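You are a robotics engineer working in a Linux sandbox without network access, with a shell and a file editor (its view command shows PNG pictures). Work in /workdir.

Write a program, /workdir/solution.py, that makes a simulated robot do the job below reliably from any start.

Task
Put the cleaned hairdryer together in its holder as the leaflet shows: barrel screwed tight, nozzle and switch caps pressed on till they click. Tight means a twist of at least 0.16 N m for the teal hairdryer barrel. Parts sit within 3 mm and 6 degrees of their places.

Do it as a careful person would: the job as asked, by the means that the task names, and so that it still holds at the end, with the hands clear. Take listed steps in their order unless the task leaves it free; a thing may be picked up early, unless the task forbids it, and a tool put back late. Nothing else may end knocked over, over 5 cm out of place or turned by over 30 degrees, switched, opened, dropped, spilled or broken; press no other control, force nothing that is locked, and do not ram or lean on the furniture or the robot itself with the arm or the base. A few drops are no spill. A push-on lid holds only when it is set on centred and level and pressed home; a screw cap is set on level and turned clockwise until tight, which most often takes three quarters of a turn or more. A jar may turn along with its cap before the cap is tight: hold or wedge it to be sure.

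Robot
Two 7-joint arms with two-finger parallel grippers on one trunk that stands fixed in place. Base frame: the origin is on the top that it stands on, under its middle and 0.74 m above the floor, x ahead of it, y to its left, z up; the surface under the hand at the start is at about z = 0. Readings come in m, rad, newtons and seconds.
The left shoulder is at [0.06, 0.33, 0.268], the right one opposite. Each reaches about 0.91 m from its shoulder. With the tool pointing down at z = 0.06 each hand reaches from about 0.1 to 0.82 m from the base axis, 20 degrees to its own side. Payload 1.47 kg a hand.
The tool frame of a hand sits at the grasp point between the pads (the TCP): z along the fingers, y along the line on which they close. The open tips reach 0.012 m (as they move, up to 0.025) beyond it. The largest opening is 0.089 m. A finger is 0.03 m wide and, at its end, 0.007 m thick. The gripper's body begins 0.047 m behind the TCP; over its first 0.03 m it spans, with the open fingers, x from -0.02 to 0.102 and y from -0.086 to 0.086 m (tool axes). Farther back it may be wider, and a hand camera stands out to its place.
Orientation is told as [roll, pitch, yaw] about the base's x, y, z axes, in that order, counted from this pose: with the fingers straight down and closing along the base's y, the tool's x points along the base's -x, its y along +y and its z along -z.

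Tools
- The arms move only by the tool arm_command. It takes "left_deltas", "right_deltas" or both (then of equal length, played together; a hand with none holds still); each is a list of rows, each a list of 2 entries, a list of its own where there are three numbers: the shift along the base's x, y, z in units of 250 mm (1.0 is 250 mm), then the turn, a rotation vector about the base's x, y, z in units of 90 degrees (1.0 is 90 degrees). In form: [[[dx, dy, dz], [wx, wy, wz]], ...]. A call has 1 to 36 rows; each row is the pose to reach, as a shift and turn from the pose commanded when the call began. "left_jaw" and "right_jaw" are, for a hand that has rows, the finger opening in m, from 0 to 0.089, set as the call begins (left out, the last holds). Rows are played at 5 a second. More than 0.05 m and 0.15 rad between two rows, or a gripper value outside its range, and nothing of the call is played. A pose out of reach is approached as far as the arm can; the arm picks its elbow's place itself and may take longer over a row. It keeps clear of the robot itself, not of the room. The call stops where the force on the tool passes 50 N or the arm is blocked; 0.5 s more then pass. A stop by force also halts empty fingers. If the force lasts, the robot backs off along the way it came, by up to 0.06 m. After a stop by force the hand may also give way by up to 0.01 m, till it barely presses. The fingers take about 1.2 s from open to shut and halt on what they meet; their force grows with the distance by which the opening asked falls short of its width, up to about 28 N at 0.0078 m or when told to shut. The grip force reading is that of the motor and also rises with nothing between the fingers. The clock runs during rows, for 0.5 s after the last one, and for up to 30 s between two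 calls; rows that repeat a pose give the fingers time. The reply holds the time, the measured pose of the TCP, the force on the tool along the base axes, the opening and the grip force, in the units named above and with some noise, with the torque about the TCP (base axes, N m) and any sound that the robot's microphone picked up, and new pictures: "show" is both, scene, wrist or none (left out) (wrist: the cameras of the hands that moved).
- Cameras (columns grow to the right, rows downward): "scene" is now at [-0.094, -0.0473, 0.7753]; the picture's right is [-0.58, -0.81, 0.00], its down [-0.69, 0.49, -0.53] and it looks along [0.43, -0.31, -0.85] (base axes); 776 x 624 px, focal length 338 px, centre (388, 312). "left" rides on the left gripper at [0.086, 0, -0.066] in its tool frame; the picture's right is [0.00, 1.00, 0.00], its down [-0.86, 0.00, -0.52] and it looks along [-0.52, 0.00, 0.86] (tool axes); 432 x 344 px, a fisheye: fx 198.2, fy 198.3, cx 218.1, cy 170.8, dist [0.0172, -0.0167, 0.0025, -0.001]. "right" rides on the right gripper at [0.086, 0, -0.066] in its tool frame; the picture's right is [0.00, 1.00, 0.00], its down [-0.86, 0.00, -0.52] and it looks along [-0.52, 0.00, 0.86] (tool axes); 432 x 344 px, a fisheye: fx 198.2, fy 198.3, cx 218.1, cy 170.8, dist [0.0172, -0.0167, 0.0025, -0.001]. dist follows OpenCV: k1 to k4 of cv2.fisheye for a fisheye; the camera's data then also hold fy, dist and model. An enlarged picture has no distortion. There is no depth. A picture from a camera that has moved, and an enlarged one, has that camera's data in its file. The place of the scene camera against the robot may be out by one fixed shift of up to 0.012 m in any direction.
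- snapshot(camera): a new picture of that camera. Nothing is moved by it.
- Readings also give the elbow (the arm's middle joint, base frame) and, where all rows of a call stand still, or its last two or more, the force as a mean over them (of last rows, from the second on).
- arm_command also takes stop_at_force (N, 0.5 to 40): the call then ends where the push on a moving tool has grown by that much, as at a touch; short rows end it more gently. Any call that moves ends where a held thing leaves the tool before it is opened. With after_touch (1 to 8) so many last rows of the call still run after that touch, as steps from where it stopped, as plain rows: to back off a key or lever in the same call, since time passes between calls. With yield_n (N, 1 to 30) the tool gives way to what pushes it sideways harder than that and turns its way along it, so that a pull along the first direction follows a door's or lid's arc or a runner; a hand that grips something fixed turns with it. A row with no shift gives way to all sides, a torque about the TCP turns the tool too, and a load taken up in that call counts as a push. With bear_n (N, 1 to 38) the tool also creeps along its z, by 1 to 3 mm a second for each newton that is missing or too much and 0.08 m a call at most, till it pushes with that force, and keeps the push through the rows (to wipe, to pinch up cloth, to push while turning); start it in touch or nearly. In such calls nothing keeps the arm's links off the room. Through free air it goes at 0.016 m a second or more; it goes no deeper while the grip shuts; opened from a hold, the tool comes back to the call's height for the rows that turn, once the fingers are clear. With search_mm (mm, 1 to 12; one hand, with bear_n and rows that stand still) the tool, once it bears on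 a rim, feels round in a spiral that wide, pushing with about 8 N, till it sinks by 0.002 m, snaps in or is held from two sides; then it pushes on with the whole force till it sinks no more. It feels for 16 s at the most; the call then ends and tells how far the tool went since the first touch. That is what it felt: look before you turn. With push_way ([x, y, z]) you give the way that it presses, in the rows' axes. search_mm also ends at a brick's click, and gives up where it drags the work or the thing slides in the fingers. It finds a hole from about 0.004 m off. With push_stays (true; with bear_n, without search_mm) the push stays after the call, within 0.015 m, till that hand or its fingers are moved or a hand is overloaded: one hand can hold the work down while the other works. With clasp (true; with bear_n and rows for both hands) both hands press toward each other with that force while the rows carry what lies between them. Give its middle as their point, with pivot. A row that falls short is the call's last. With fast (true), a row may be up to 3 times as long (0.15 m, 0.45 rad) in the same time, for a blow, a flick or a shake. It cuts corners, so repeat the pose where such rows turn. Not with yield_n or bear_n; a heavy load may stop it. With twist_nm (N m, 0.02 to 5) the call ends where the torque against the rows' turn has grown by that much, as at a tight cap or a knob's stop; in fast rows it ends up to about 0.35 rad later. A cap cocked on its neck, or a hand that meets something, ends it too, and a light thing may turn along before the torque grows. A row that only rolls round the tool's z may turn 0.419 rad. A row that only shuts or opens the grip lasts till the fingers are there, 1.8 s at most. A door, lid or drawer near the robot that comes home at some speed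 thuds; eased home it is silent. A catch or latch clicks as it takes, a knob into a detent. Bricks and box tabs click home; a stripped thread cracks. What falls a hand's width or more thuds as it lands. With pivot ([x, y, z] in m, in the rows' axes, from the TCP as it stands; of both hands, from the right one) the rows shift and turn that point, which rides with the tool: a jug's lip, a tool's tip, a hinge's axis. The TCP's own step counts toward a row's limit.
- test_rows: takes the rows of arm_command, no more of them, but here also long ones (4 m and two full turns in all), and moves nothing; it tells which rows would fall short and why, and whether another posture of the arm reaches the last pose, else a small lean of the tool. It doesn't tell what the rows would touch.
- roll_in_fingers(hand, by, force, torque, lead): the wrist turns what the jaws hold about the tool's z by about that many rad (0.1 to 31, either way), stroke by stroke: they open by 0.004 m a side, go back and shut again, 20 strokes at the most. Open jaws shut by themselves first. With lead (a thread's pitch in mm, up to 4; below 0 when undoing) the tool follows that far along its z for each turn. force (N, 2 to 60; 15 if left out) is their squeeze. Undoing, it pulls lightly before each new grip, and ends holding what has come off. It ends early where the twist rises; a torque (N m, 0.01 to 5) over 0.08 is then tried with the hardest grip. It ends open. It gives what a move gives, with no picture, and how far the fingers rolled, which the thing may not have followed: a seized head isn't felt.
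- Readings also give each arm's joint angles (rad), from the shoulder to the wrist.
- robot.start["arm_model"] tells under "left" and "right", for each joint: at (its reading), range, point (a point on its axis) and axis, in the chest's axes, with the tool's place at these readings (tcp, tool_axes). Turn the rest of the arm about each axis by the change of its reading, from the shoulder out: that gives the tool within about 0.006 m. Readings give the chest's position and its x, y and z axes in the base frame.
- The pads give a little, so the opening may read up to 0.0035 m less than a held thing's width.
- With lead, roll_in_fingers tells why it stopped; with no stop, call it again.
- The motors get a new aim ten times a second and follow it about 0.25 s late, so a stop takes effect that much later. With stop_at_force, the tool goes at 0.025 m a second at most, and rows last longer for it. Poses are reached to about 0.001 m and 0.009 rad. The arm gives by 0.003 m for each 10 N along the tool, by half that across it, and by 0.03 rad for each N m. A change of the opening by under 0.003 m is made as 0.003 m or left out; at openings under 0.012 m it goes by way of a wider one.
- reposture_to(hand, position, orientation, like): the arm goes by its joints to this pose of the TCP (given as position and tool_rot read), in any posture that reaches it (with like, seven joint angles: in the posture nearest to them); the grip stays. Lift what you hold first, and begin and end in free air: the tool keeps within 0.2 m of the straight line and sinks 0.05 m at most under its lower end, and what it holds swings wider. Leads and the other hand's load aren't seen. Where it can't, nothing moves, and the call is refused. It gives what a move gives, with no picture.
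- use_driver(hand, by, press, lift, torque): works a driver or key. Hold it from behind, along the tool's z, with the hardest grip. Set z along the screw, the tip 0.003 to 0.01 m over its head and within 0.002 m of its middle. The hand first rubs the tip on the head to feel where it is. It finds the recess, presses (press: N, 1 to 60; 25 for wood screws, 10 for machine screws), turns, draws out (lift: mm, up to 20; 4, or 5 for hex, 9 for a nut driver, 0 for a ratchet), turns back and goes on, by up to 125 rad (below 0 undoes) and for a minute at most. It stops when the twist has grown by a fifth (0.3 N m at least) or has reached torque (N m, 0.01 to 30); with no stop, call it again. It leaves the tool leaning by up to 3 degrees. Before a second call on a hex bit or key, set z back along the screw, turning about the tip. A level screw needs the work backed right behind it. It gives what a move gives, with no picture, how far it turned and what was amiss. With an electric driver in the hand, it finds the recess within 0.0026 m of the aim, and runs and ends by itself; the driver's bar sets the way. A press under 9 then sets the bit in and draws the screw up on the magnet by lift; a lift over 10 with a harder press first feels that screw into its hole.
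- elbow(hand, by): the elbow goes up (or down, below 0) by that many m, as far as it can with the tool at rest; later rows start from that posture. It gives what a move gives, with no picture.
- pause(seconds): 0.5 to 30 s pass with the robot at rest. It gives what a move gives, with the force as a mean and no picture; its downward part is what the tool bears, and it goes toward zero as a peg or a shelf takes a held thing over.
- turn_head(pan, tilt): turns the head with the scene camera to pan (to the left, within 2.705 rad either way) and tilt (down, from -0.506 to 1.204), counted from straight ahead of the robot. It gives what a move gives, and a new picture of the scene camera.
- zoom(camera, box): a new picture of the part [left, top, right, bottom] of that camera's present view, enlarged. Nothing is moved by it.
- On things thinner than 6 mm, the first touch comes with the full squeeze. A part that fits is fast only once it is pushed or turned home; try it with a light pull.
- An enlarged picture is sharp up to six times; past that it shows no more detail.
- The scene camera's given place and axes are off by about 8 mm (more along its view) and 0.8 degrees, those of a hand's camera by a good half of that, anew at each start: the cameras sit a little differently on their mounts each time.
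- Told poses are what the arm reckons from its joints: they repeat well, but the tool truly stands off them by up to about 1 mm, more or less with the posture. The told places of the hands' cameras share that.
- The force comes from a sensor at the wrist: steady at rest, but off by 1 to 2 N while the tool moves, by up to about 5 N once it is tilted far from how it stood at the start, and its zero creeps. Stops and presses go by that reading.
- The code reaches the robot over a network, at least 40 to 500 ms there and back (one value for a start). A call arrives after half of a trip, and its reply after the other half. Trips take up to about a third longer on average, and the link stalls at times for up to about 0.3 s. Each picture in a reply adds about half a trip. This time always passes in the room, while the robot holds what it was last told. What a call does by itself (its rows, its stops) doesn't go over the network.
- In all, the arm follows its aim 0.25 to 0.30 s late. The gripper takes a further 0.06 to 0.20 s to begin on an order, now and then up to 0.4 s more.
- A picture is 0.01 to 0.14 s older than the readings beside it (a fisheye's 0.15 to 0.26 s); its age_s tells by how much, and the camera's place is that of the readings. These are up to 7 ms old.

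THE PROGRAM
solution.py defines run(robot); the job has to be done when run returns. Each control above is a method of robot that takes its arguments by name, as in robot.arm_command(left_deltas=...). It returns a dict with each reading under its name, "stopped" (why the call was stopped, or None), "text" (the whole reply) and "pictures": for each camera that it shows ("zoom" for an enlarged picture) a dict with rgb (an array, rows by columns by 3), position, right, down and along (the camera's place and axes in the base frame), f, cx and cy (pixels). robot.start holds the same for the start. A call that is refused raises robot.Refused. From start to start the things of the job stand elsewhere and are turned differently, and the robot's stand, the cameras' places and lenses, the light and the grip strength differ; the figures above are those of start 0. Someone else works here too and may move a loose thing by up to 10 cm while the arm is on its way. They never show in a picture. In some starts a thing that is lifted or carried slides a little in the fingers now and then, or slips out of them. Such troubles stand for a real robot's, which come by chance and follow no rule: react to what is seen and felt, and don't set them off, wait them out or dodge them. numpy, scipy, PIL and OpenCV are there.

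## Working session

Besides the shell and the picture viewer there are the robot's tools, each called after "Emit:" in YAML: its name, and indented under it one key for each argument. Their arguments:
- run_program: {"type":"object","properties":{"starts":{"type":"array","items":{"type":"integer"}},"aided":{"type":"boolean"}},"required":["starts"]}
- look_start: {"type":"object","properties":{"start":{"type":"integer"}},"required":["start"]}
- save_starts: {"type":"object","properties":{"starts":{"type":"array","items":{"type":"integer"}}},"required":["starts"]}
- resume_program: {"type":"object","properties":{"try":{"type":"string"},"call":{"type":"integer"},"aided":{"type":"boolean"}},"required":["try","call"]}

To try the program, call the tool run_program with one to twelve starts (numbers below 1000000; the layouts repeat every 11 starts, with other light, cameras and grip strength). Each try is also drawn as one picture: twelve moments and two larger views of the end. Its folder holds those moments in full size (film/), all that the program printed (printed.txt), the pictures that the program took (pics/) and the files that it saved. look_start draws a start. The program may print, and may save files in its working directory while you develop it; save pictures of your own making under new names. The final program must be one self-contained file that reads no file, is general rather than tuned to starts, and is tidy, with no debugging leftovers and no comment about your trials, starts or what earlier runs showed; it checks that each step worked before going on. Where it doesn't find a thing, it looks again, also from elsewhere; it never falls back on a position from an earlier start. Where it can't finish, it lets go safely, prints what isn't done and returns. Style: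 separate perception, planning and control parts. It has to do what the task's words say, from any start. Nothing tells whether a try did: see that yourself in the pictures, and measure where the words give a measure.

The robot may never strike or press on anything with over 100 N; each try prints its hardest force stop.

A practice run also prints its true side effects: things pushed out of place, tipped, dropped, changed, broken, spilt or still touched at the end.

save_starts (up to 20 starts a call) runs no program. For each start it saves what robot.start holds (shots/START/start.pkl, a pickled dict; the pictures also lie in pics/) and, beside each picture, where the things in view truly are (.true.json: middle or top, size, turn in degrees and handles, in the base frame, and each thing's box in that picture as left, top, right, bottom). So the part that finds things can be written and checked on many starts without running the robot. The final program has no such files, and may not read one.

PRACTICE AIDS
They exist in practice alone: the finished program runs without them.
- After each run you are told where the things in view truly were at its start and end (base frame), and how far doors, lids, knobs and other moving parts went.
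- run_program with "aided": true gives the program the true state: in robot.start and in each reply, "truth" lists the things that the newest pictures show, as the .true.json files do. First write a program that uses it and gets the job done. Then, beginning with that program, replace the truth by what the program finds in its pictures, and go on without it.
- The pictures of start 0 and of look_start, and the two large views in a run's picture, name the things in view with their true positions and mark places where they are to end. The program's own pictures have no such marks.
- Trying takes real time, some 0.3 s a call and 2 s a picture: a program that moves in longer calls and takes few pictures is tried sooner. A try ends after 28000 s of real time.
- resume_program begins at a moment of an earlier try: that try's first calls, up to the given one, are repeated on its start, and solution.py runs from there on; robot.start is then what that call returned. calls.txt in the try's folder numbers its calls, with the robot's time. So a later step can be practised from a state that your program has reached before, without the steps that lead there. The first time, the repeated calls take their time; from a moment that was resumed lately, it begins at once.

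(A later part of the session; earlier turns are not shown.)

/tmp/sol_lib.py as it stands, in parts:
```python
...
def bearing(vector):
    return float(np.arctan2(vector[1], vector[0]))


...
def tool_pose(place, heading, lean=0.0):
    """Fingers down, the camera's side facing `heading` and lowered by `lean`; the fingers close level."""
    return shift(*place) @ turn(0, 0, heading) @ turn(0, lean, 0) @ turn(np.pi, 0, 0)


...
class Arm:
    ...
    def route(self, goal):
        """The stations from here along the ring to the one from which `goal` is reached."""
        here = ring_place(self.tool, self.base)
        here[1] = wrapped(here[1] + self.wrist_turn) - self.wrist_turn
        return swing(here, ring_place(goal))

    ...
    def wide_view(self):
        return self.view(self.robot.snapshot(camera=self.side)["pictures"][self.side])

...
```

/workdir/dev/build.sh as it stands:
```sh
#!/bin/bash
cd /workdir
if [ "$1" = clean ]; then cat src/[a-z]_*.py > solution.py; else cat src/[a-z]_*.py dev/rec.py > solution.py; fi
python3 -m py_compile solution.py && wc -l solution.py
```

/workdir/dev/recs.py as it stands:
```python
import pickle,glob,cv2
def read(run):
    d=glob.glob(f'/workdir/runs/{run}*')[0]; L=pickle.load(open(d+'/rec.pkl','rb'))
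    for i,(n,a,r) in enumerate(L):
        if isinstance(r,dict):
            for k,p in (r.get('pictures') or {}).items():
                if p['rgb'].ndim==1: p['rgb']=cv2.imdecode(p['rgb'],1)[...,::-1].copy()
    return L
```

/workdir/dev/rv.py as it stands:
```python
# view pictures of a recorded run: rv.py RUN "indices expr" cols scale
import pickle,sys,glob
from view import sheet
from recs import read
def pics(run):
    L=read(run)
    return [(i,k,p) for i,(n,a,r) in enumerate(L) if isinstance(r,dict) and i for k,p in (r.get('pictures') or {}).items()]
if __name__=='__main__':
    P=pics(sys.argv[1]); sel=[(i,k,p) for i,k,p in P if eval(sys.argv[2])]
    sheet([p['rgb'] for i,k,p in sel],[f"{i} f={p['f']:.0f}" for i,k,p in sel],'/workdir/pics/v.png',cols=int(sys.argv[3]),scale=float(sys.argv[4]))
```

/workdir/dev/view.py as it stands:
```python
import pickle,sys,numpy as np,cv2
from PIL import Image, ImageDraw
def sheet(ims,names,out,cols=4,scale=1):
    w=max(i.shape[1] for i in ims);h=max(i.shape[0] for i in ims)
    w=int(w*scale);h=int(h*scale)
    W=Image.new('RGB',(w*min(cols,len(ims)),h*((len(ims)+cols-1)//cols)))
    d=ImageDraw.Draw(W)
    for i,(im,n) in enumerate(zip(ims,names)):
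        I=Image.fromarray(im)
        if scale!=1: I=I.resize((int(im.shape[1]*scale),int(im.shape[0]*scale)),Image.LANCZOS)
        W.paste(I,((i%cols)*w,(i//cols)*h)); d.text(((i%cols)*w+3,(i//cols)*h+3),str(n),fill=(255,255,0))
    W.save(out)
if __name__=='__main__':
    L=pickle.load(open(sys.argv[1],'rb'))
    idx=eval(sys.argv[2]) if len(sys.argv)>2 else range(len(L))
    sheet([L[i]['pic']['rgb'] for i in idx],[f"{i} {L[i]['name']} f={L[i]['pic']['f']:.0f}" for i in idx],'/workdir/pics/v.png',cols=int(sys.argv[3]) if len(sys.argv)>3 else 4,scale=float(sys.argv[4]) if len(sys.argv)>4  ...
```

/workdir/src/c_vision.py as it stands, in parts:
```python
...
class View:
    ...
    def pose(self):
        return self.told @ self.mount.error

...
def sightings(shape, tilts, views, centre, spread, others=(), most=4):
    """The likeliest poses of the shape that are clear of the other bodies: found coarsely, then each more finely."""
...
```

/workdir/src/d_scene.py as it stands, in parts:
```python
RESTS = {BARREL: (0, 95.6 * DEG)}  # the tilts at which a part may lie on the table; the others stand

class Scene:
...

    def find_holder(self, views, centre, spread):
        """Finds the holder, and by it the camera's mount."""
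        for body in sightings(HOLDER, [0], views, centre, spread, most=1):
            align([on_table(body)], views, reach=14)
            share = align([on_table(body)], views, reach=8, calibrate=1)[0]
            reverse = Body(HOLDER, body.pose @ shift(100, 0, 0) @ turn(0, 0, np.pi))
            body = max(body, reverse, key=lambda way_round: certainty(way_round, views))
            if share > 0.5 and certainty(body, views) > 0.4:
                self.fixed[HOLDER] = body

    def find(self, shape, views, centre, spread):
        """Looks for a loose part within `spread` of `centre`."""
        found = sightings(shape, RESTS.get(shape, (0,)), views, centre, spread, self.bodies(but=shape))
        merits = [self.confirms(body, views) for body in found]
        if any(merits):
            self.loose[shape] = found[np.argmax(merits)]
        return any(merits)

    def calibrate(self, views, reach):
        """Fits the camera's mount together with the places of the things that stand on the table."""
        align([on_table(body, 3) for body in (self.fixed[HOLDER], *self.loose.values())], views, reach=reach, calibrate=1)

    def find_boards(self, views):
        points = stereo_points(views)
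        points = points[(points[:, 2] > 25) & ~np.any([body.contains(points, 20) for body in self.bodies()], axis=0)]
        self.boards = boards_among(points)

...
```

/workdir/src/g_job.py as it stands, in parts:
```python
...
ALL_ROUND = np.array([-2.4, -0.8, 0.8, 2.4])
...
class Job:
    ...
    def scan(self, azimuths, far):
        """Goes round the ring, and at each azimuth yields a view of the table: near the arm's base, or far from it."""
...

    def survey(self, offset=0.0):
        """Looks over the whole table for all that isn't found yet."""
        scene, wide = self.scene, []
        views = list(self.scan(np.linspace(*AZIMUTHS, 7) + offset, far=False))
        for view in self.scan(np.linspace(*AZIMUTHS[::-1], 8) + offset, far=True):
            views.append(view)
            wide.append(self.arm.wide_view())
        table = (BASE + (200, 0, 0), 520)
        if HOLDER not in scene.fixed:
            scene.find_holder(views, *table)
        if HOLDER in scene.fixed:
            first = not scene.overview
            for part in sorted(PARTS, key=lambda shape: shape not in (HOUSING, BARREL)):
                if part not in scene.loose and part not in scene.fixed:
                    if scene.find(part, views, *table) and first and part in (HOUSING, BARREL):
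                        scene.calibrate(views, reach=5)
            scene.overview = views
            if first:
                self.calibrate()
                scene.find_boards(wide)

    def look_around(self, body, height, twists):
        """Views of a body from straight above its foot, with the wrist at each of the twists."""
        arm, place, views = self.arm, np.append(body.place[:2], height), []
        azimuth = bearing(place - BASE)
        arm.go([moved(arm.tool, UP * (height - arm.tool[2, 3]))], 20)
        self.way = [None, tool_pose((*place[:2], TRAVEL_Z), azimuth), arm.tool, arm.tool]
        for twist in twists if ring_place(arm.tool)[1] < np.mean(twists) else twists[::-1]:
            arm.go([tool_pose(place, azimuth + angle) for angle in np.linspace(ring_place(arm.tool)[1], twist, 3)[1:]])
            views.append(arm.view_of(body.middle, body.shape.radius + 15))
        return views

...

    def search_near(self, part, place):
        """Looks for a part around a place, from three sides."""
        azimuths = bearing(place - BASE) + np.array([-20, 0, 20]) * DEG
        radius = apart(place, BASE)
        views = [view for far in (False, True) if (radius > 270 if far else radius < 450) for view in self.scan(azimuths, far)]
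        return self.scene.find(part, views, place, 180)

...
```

```bash
cd /workdir && python3 - <<'EOF'
s=open('src/g_job.py').read()
a=s.index('    def survey('); b=s.index('    def look_around(')
s=s[:a]+'''    def survey(self, offset=0.0):
        """Looks over the whole table for all that isn't found yet. The holder also serves to measure the camera's mount."""
        scene, wide = self.scene, []
        scene.overview = list(self.scan(np.linspace(*AZIMUTHS, 7) + offset, far=False))
        for view in self.scan(np.linspace(*AZIMUTHS[::-1], 8) + offset, far=True):
            scene.overview.append(view)
            wide.append(self.arm.wide_view())
        if HOLDER in scene.fixed:
            scene.find_parts()
        elif scene.find_holder():
            holder = scene.fixed[HOLDER]
            over = tool_pose(holder.place + UP * TRAVEL_Z, bearing(holder.place - BASE))
            self.arm.go(self.arm.route(over) + [over])
            close = self.look_around(holder, 140, ALL_ROUND)
            scene.calibrate(scene.overview + close, reach=8)
            scene.find_parts()
            scene.calibrate(scene.overview + close, reach=3)
            scene.find_boards(wide)

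'''+s[b:]
a=s.index('    def calibrate('); b=s.index('    def search_near(')
s=s[:a]+s[b:]
open('src/g_job.py','w').write(s)
s=open('src/d_scene.py').read()
s=s.replace('''    def find_holder(self, views, centre, spread):
        """Finds the holder, and by it the camera's mount."""
        for body in sightings(HOLDER, [0], views, centre, spread, most=1):
''','''    def find_holder(self):
        """Finds the holder in the overview, and by it roughly the camera's mount."""
        views = self.overview
        for body in sightings(HOLDER, [0], views, *TABLE, most=1):
''')
s=s.replace('''                self.fixed[HOLDER] = body

''','''                self.fixed[HOLDER] = body
        return HOLDER in self.fixed

    def find_parts(self):
        """Looks in the overview for the parts whose places aren't known."""
        for part in PARTS:
            if part not in self.loose and part not in self.fixed:
                self.find(part, self.overview, *TABLE)

''')
s=s.replace("RESTS = {","TABLE = (260, -330), 520  # the middle and half the side of the square in which things are looked for\nRESTS = {")
open('src/d_scene.py','w').write(s)
EOF
dev/build.sh; cat > dev/lg.sh <<'EOF'
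#!/bin/bash
# lg.sh RUN [grep -v pattern]: short dev log
cut -c1-${W:-210} /workdir/runs/$1*/dev.txt | grep -v "right_jaw': 0.0[1-9]\|stop_at_force': 5\|overview\|^4[0-9] confirms" | sed -E 's/\["?.?stopped in row/[row/; s/the commanded pose.*//; s/\(right hand\)//; s/  +/ /g; s/the force on the tool changed by as much as was asked/TOUCH/' | grep -v "${2:-XXXX}"
EOF
chmod +x dev/lg.sh
```

```text
1625 solution.py
```

Emit:
run_program:
  starts: [23]
  aided: true

```text
start 23: the program ran to its end; ended at 484 s after 276 calls; force stops 0; side effects: none; picture: runs/020_start23/film.png
truly, at the start (base frame, m): teal hairdryer housing middle [0.184, -0.118, 0.027], turned 84.0 degrees; white lint filter middle [0.183, 0.034, 0.011], turned 46.0 degrees; hairdryer fan motor middle [0.09, 0.05, 0.033], turned -105.0 degrees; copper heater coil middle [0.428, 0.091, 0.034], turned -71.0 degrees; beige mica sleeve middle [0.442, -0.237, 0.046], turned -10.0 degrees; steel front grille middle [0.442, -0.04, 0.008], turned 113.0 degrees; teal hairdryer barrel middle [0.36, -0.339, 0.028], turned 168.0 degrees; black hairdryer nozzle middle [0.242, -0.401, 0.031], turned -59.0 degrees; red switch cap middle [0.274, 0.1, 0.007], turned -94.0 degrees; blue switch cap middle [0.321, 0.15, 0.007], turned 134.0 degrees; leaflet middle [0.586, -0.097, 0.133], turned -90.0 degrees; empty tissue box middle [0.71, -0.1, 0.441], turned 94.0 degrees; pink gift box lid flap middle [0.315, 0.223, 0.002], turned to 0.0 degrees (shut 90.0, open 0.0); pink gift box left lid wing middle [0.421, 0.321, 0.002], turned to 0.0 degrees (shut 90.0, open 0.0); pink gift box lid middle [0.315, 0.324, 0.002], turned to 0.0 degrees (shut 90.0, open 0.0)
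truly, at the end (base frame, m): teal hairdryer housing middle [0.336, -0.151, 0.039], turned -91.0 degrees; white lint filter middle [0.337, -0.09, 0.027], turned 16.0 degrees; hairdryer fan motor middle [0.242, -0.555, 0.033], turned 165.0 degrees; copper heater coil middle [0.428, 0.091, 0.034], turned -71.0 degrees; beige mica sleeve middle [0.442, -0.237, 0.046], turned -10.0 degrees; steel front grille middle [0.442, -0.04, 0.008], turned 113.0 degrees; teal hairdryer barrel middle [0.36, -0.339, 0.028], turned 168.0 degrees; black hairdryer nozzle middle [0.242, -0.401, 0.031], turned -59.0 degrees; red switch cap middle [0.274, 0.1, 0.007], turned -94.0 degrees; blue switch cap middle [0.321, 0.15, 0.007], turned 134.0 degrees; pink gift box right side middle [0.199, 0.542, 0.002], turned to 0.0 degrees (shut 90.0, open 0.0); pink gift box right front ear middle [0.199, 0.654, 0.002], turned to -0.0 degrees (shut 90.0, open 0.0); pink gift box right back ear middle [0.199, 0.431, 0.002], turned to 0.0 degrees (shut 90.0, open 0.0); pink gift box middle [0.315, 0.542, 0.002], turned -180.0 degrees; pink gift box front wall middle [0.315, 0.653, 0.002], turned to -0.0 degrees (shut 90.0, open 0.0); pink gift box back wall middle [0.315, 0.43, 0.002], turned to -0.0 degrees (shut 90.0, open 0.0)
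truly, parts that move: pink gift box lid flap turns from 90 (shut) to 0 (open) degrees: 0 at the start, 0 to 0 on the way, 0 at the end; pink gift box left lid wing turns from 90 (shut) to 0 (open) degrees: 0 at the start, 0 to 0 on the way, 0 at the end; pink gift box lid turns from 90 (shut) to 0 (open) degrees: 0 at the start, 0 to 0 on the way, 0 at the end; pink gift box right back ear turns from 90 (shut) to 0 (open) degrees: 0 at the start, 0 to 0 on the way, 0 at the end; pink gift box front wall turns from 90 (shut) to 0 (open) degrees: -0 at the start, -0 to -0 on the way, -0 at the end; pink gift box back wall turns from 90 (shut) to 0 (open) degrees: -0 at the start, -0 to -0 on the way, -0 at the end; pink gift box right lid wing turns from 90 (shut) to 0 (open) degrees: 0 at the start, 0 to 0 on the way, 0 at the end; pink gift box left side turns from 90 (shut) to 0 (open) degrees: 0 at the start, 0 to 0 on the way, 0 at the end
Setback: the motor is not where it was.
Setback: the motor is not where it was.
Setback: the motor is not where it was.
Setback: the motor is not where it was.
Setback: the motor is not where it was.
Setback: the motor is not where it was.
Setback: the motor is not where it was.
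Stopped: the motor did not get into its place in 8 moves. Not done: motor, coil, sleeve, barrel, grille, nozzle, red cap, blue cap.
cpu 50 s, calls 276
```

```bash
cd /workdir && dev/lg.sh 020 | head -48; ls -la runs/020*/rec.pkl; cd dev; python3 rv.py 020 "95<i<185 and p['f']>700" 5 0.8
```

```text
49 mount [0.36 3.88 3.22] [-7.91 -2.76 -2.68]
49 mount [0.2 4.11 3.09] [-6.92 -2.29 -3.06]
52 PLAN housing ('[ 183. -123. 30.] h84 l-0 tw25', '->', '[ 336. -145. 42.] h270 l-0 tw-124', True) cpu 35
57 confirms housing [ 184.53 -117.42 26.75] tilt 0 merit 1.61 c 0.81
65 cmd {'right_jaw': 0.0} [ 184. -124. 30.3] F [0.0, -0.6, 2.9] T [-0.03, 0.18, -0.04] w 0.032 q7 -0.831 []
66 in hand housing share 0.84 at [6.5 0.23 3.26] change [ 0.01 0.21 -0.31] [ 0.01 -0.59 0. ]
71 in hand housing share 0.89 at [ 6.81 -0.03 2.67] change [ 0.32 -0.27 -0.58] [-0.02 0.08 0. ]
75 cmd {'stop_at_force': 6} [ 336. -143.5 42.1] F [-0.5, 0.2, 1.2] T [-0.17, 0.08, -0.06] w 0.032 q7 1.398 [row 15 : TOUCH; the comma
86 ## The housing sits 0.3 mm and 0.3 degrees off its place. 0.821163244999181 [0.63 0.09 0.03] [0.89 0.11 0. ]
86 mount [0.18 3.7 3.48] [-7.76 -1.67 -2.64]
89 PLAN filter ('[183. 35. 35.] h75 l-0 tw7', '->', '[337. -90. 51.] h45 l-0 tw4', True) cpu 39
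94 confirms filter [183.86 34.47 10.45] tilt 0 merit 2.00 c 1.02
102 cmd {'right_jaw': 0.0} [184.6 34.2 35.2] F [-0.1, -0.1, -0.1] T [0.02, -0.02, 0.01] w 0.0128 q7 -0.82 []
103 in hand filter share 0.85 at [ 0.14 0.35 24.46] change [ 0.06 0.35 -0.29] [-0.04 -0.42 0. ]
108 in hand filter share 0.77 at [ 0.34 0.43 24.56] change [0.2 0.08 0.11] [-0.01 -0.49 0. ]
112 cmd {'stop_at_force': 6} [337.8 -89.7 50.9] F [-0.3, -0.5, 1.3] T [-0.01, 0.06, 0.01] w 0.0128 q7 -0.529 [row 25 : TOUCH; the comma
119 ## The filter sits 1.2 mm and 0.0 degrees off its place. 0.0 [ 1.2 -0.06 0. ] [ 1.2 -0.06 0. ]
122 PLAN motor ('[92. 53. 74.] h45 l15 tw-23', '->', '[ 245. -557. 74.] h-45 l15 tw5', False) cpu 41
127 confirms motor [90.61 50.16 32.5 ] tilt 0 merit 1.39 c 0.75
133 cmd {'right_jaw': 0.0} [92.5 51.8 74.5] F [0.4, 0.1, 0.2] T [0.04, 0.06, -0.02] w 0.0268 q7 -0.079 []
134 in hand motor share 0.62 at [ 8.9 0.32 41.02] change [ 0.26 0.32 -0.16] [-0.1 -0.43 0. ]
139 in hand motor share 0.62 at [ 8.46 0.24 41.16] change [-0.44 -0.08 0.14] [ 0.02 0.98 -0. ]
143 cmd {'stop_at_force': 4} [ 244.1 -557. 74.1] F [0.1, 0.5, 0.2] T [-0.02, 0.03, 0.01] w 0.0268 q7 -0.096 [row 8 : TOUCH; the comma
149 PLAN motor ('[ 243. -555. 74.] h-45 l-0 tw6', '->', '[337. -90. 94.] h45 l0 tw4', True) cpu 42
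154 confirms motor [ 242.35 -555.5 32.5 ] tilt 0 merit 0.00 c 0.74
154 ## Setback: the motor is not where it was.
167 confirms motor [ 242.72 -555.28 32.5 ] tilt 0 merit 1.55 c 0.76
169 PLAN motor ('[ 243. -555. 74.] h-75 l-0 tw-24', '->', '[337. -90. 94.] h45 l0 tw4', True) cpu 43
174 confirms motor [ 242.19 -555.36 32.5 ] tilt 0 merit 0.00 c 0.76
174 ## Setback: the motor is not where it was.
187 confirms motor [ 242.64 -555.35 32.5 ] tilt 0 merit 1.58 c 0.77
189 PLAN motor ('[ 243. -555. 74.] h-15 l-0 tw36', '->', '[337. -90. 94.] h45 l-0 tw4', True) cpu 44
194 confirms motor [ 242.62 -555.35 32.5 ] tilt 0 merit 0.00 c 0.81
194 ## Setback: the motor is not where it was.
207 confirms motor [ 242.75 -555.31 32.5 ] tilt 0 merit 1.55 c 0.77
209 PLAN motor ('[ 243. -555. 74.] h255 l-0 tw-54', '->', '[337. -90. 94.] h45 l-0 tw4', True) cpu 46
214 confirms motor [ 242.41 -554.95 32.5 ] tilt 0 merit 0.00 c 0.82
214 ## Setback: the motor is not where it was.
227 confirms motor [ 242.72 -555.2 32.5 ] tilt 0 merit 1.55 c 0.76
229 PLAN motor ('[ 243. -555. 74.] h15 l-0 tw66', '->', '[337. -90. 94.] h45 l0 tw4', True) cpu 47
234 confirms motor [ 242.68 -555.3 32.5 ] tilt 0 merit 0.00 c 0.82
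234 ## Setback: the motor is not where it was.
247 confirms motor [ 242.63 -555.28 32.5 ] tilt 0 merit 1.57 c 0.77
249 PLAN motor ('[ 243. -555. 74.] h225 l-0 tw-84', '->', '[337. -90. 94.] h45 l-0 tw4', True) cpu 48
254 confirms motor [ 242.65 -554.97 32.5 ] tilt 0 merit 0.00 c 0.80
254 ## Setback: the motor is not where it was.
267 confirms motor [ 242.57 -555.23 32.5 ] tilt 0 merit 1.55 c 0.76
269 PLAN motor ('[ 243. -555. 74.] h45 l-0 tw96', '->', '[337. -90. 94.] h45 l-0 tw4', True) cpu 50ls: cannot access 'runs/020*/rec.pkl': No such file or directory
Traceback (most recent call last):
  File "/workdir/dev/rv.py", line 9, in <module>
    P=pics(sys.argv[1]); sel=[(i,k,p) for i,k,p in P if eval(sys.argv[2])]
  File "/workdir/dev/rv.py", line 6, in pics
    L=read(run)
  File "/workdir/dev/recs.py", line 3, in read
    d=glob.glob(f'/workdir/runs/{run}*')[0]; L=pickle.load(open(d+'/rec.pkl','rb'))
                                                           ~~~~^^^^^^^^^^^^^^^^^^^
FileNotFoundError: [Errno 2] No such file or directory: '/workdir/runs/020_start23/rec.pkl'
```

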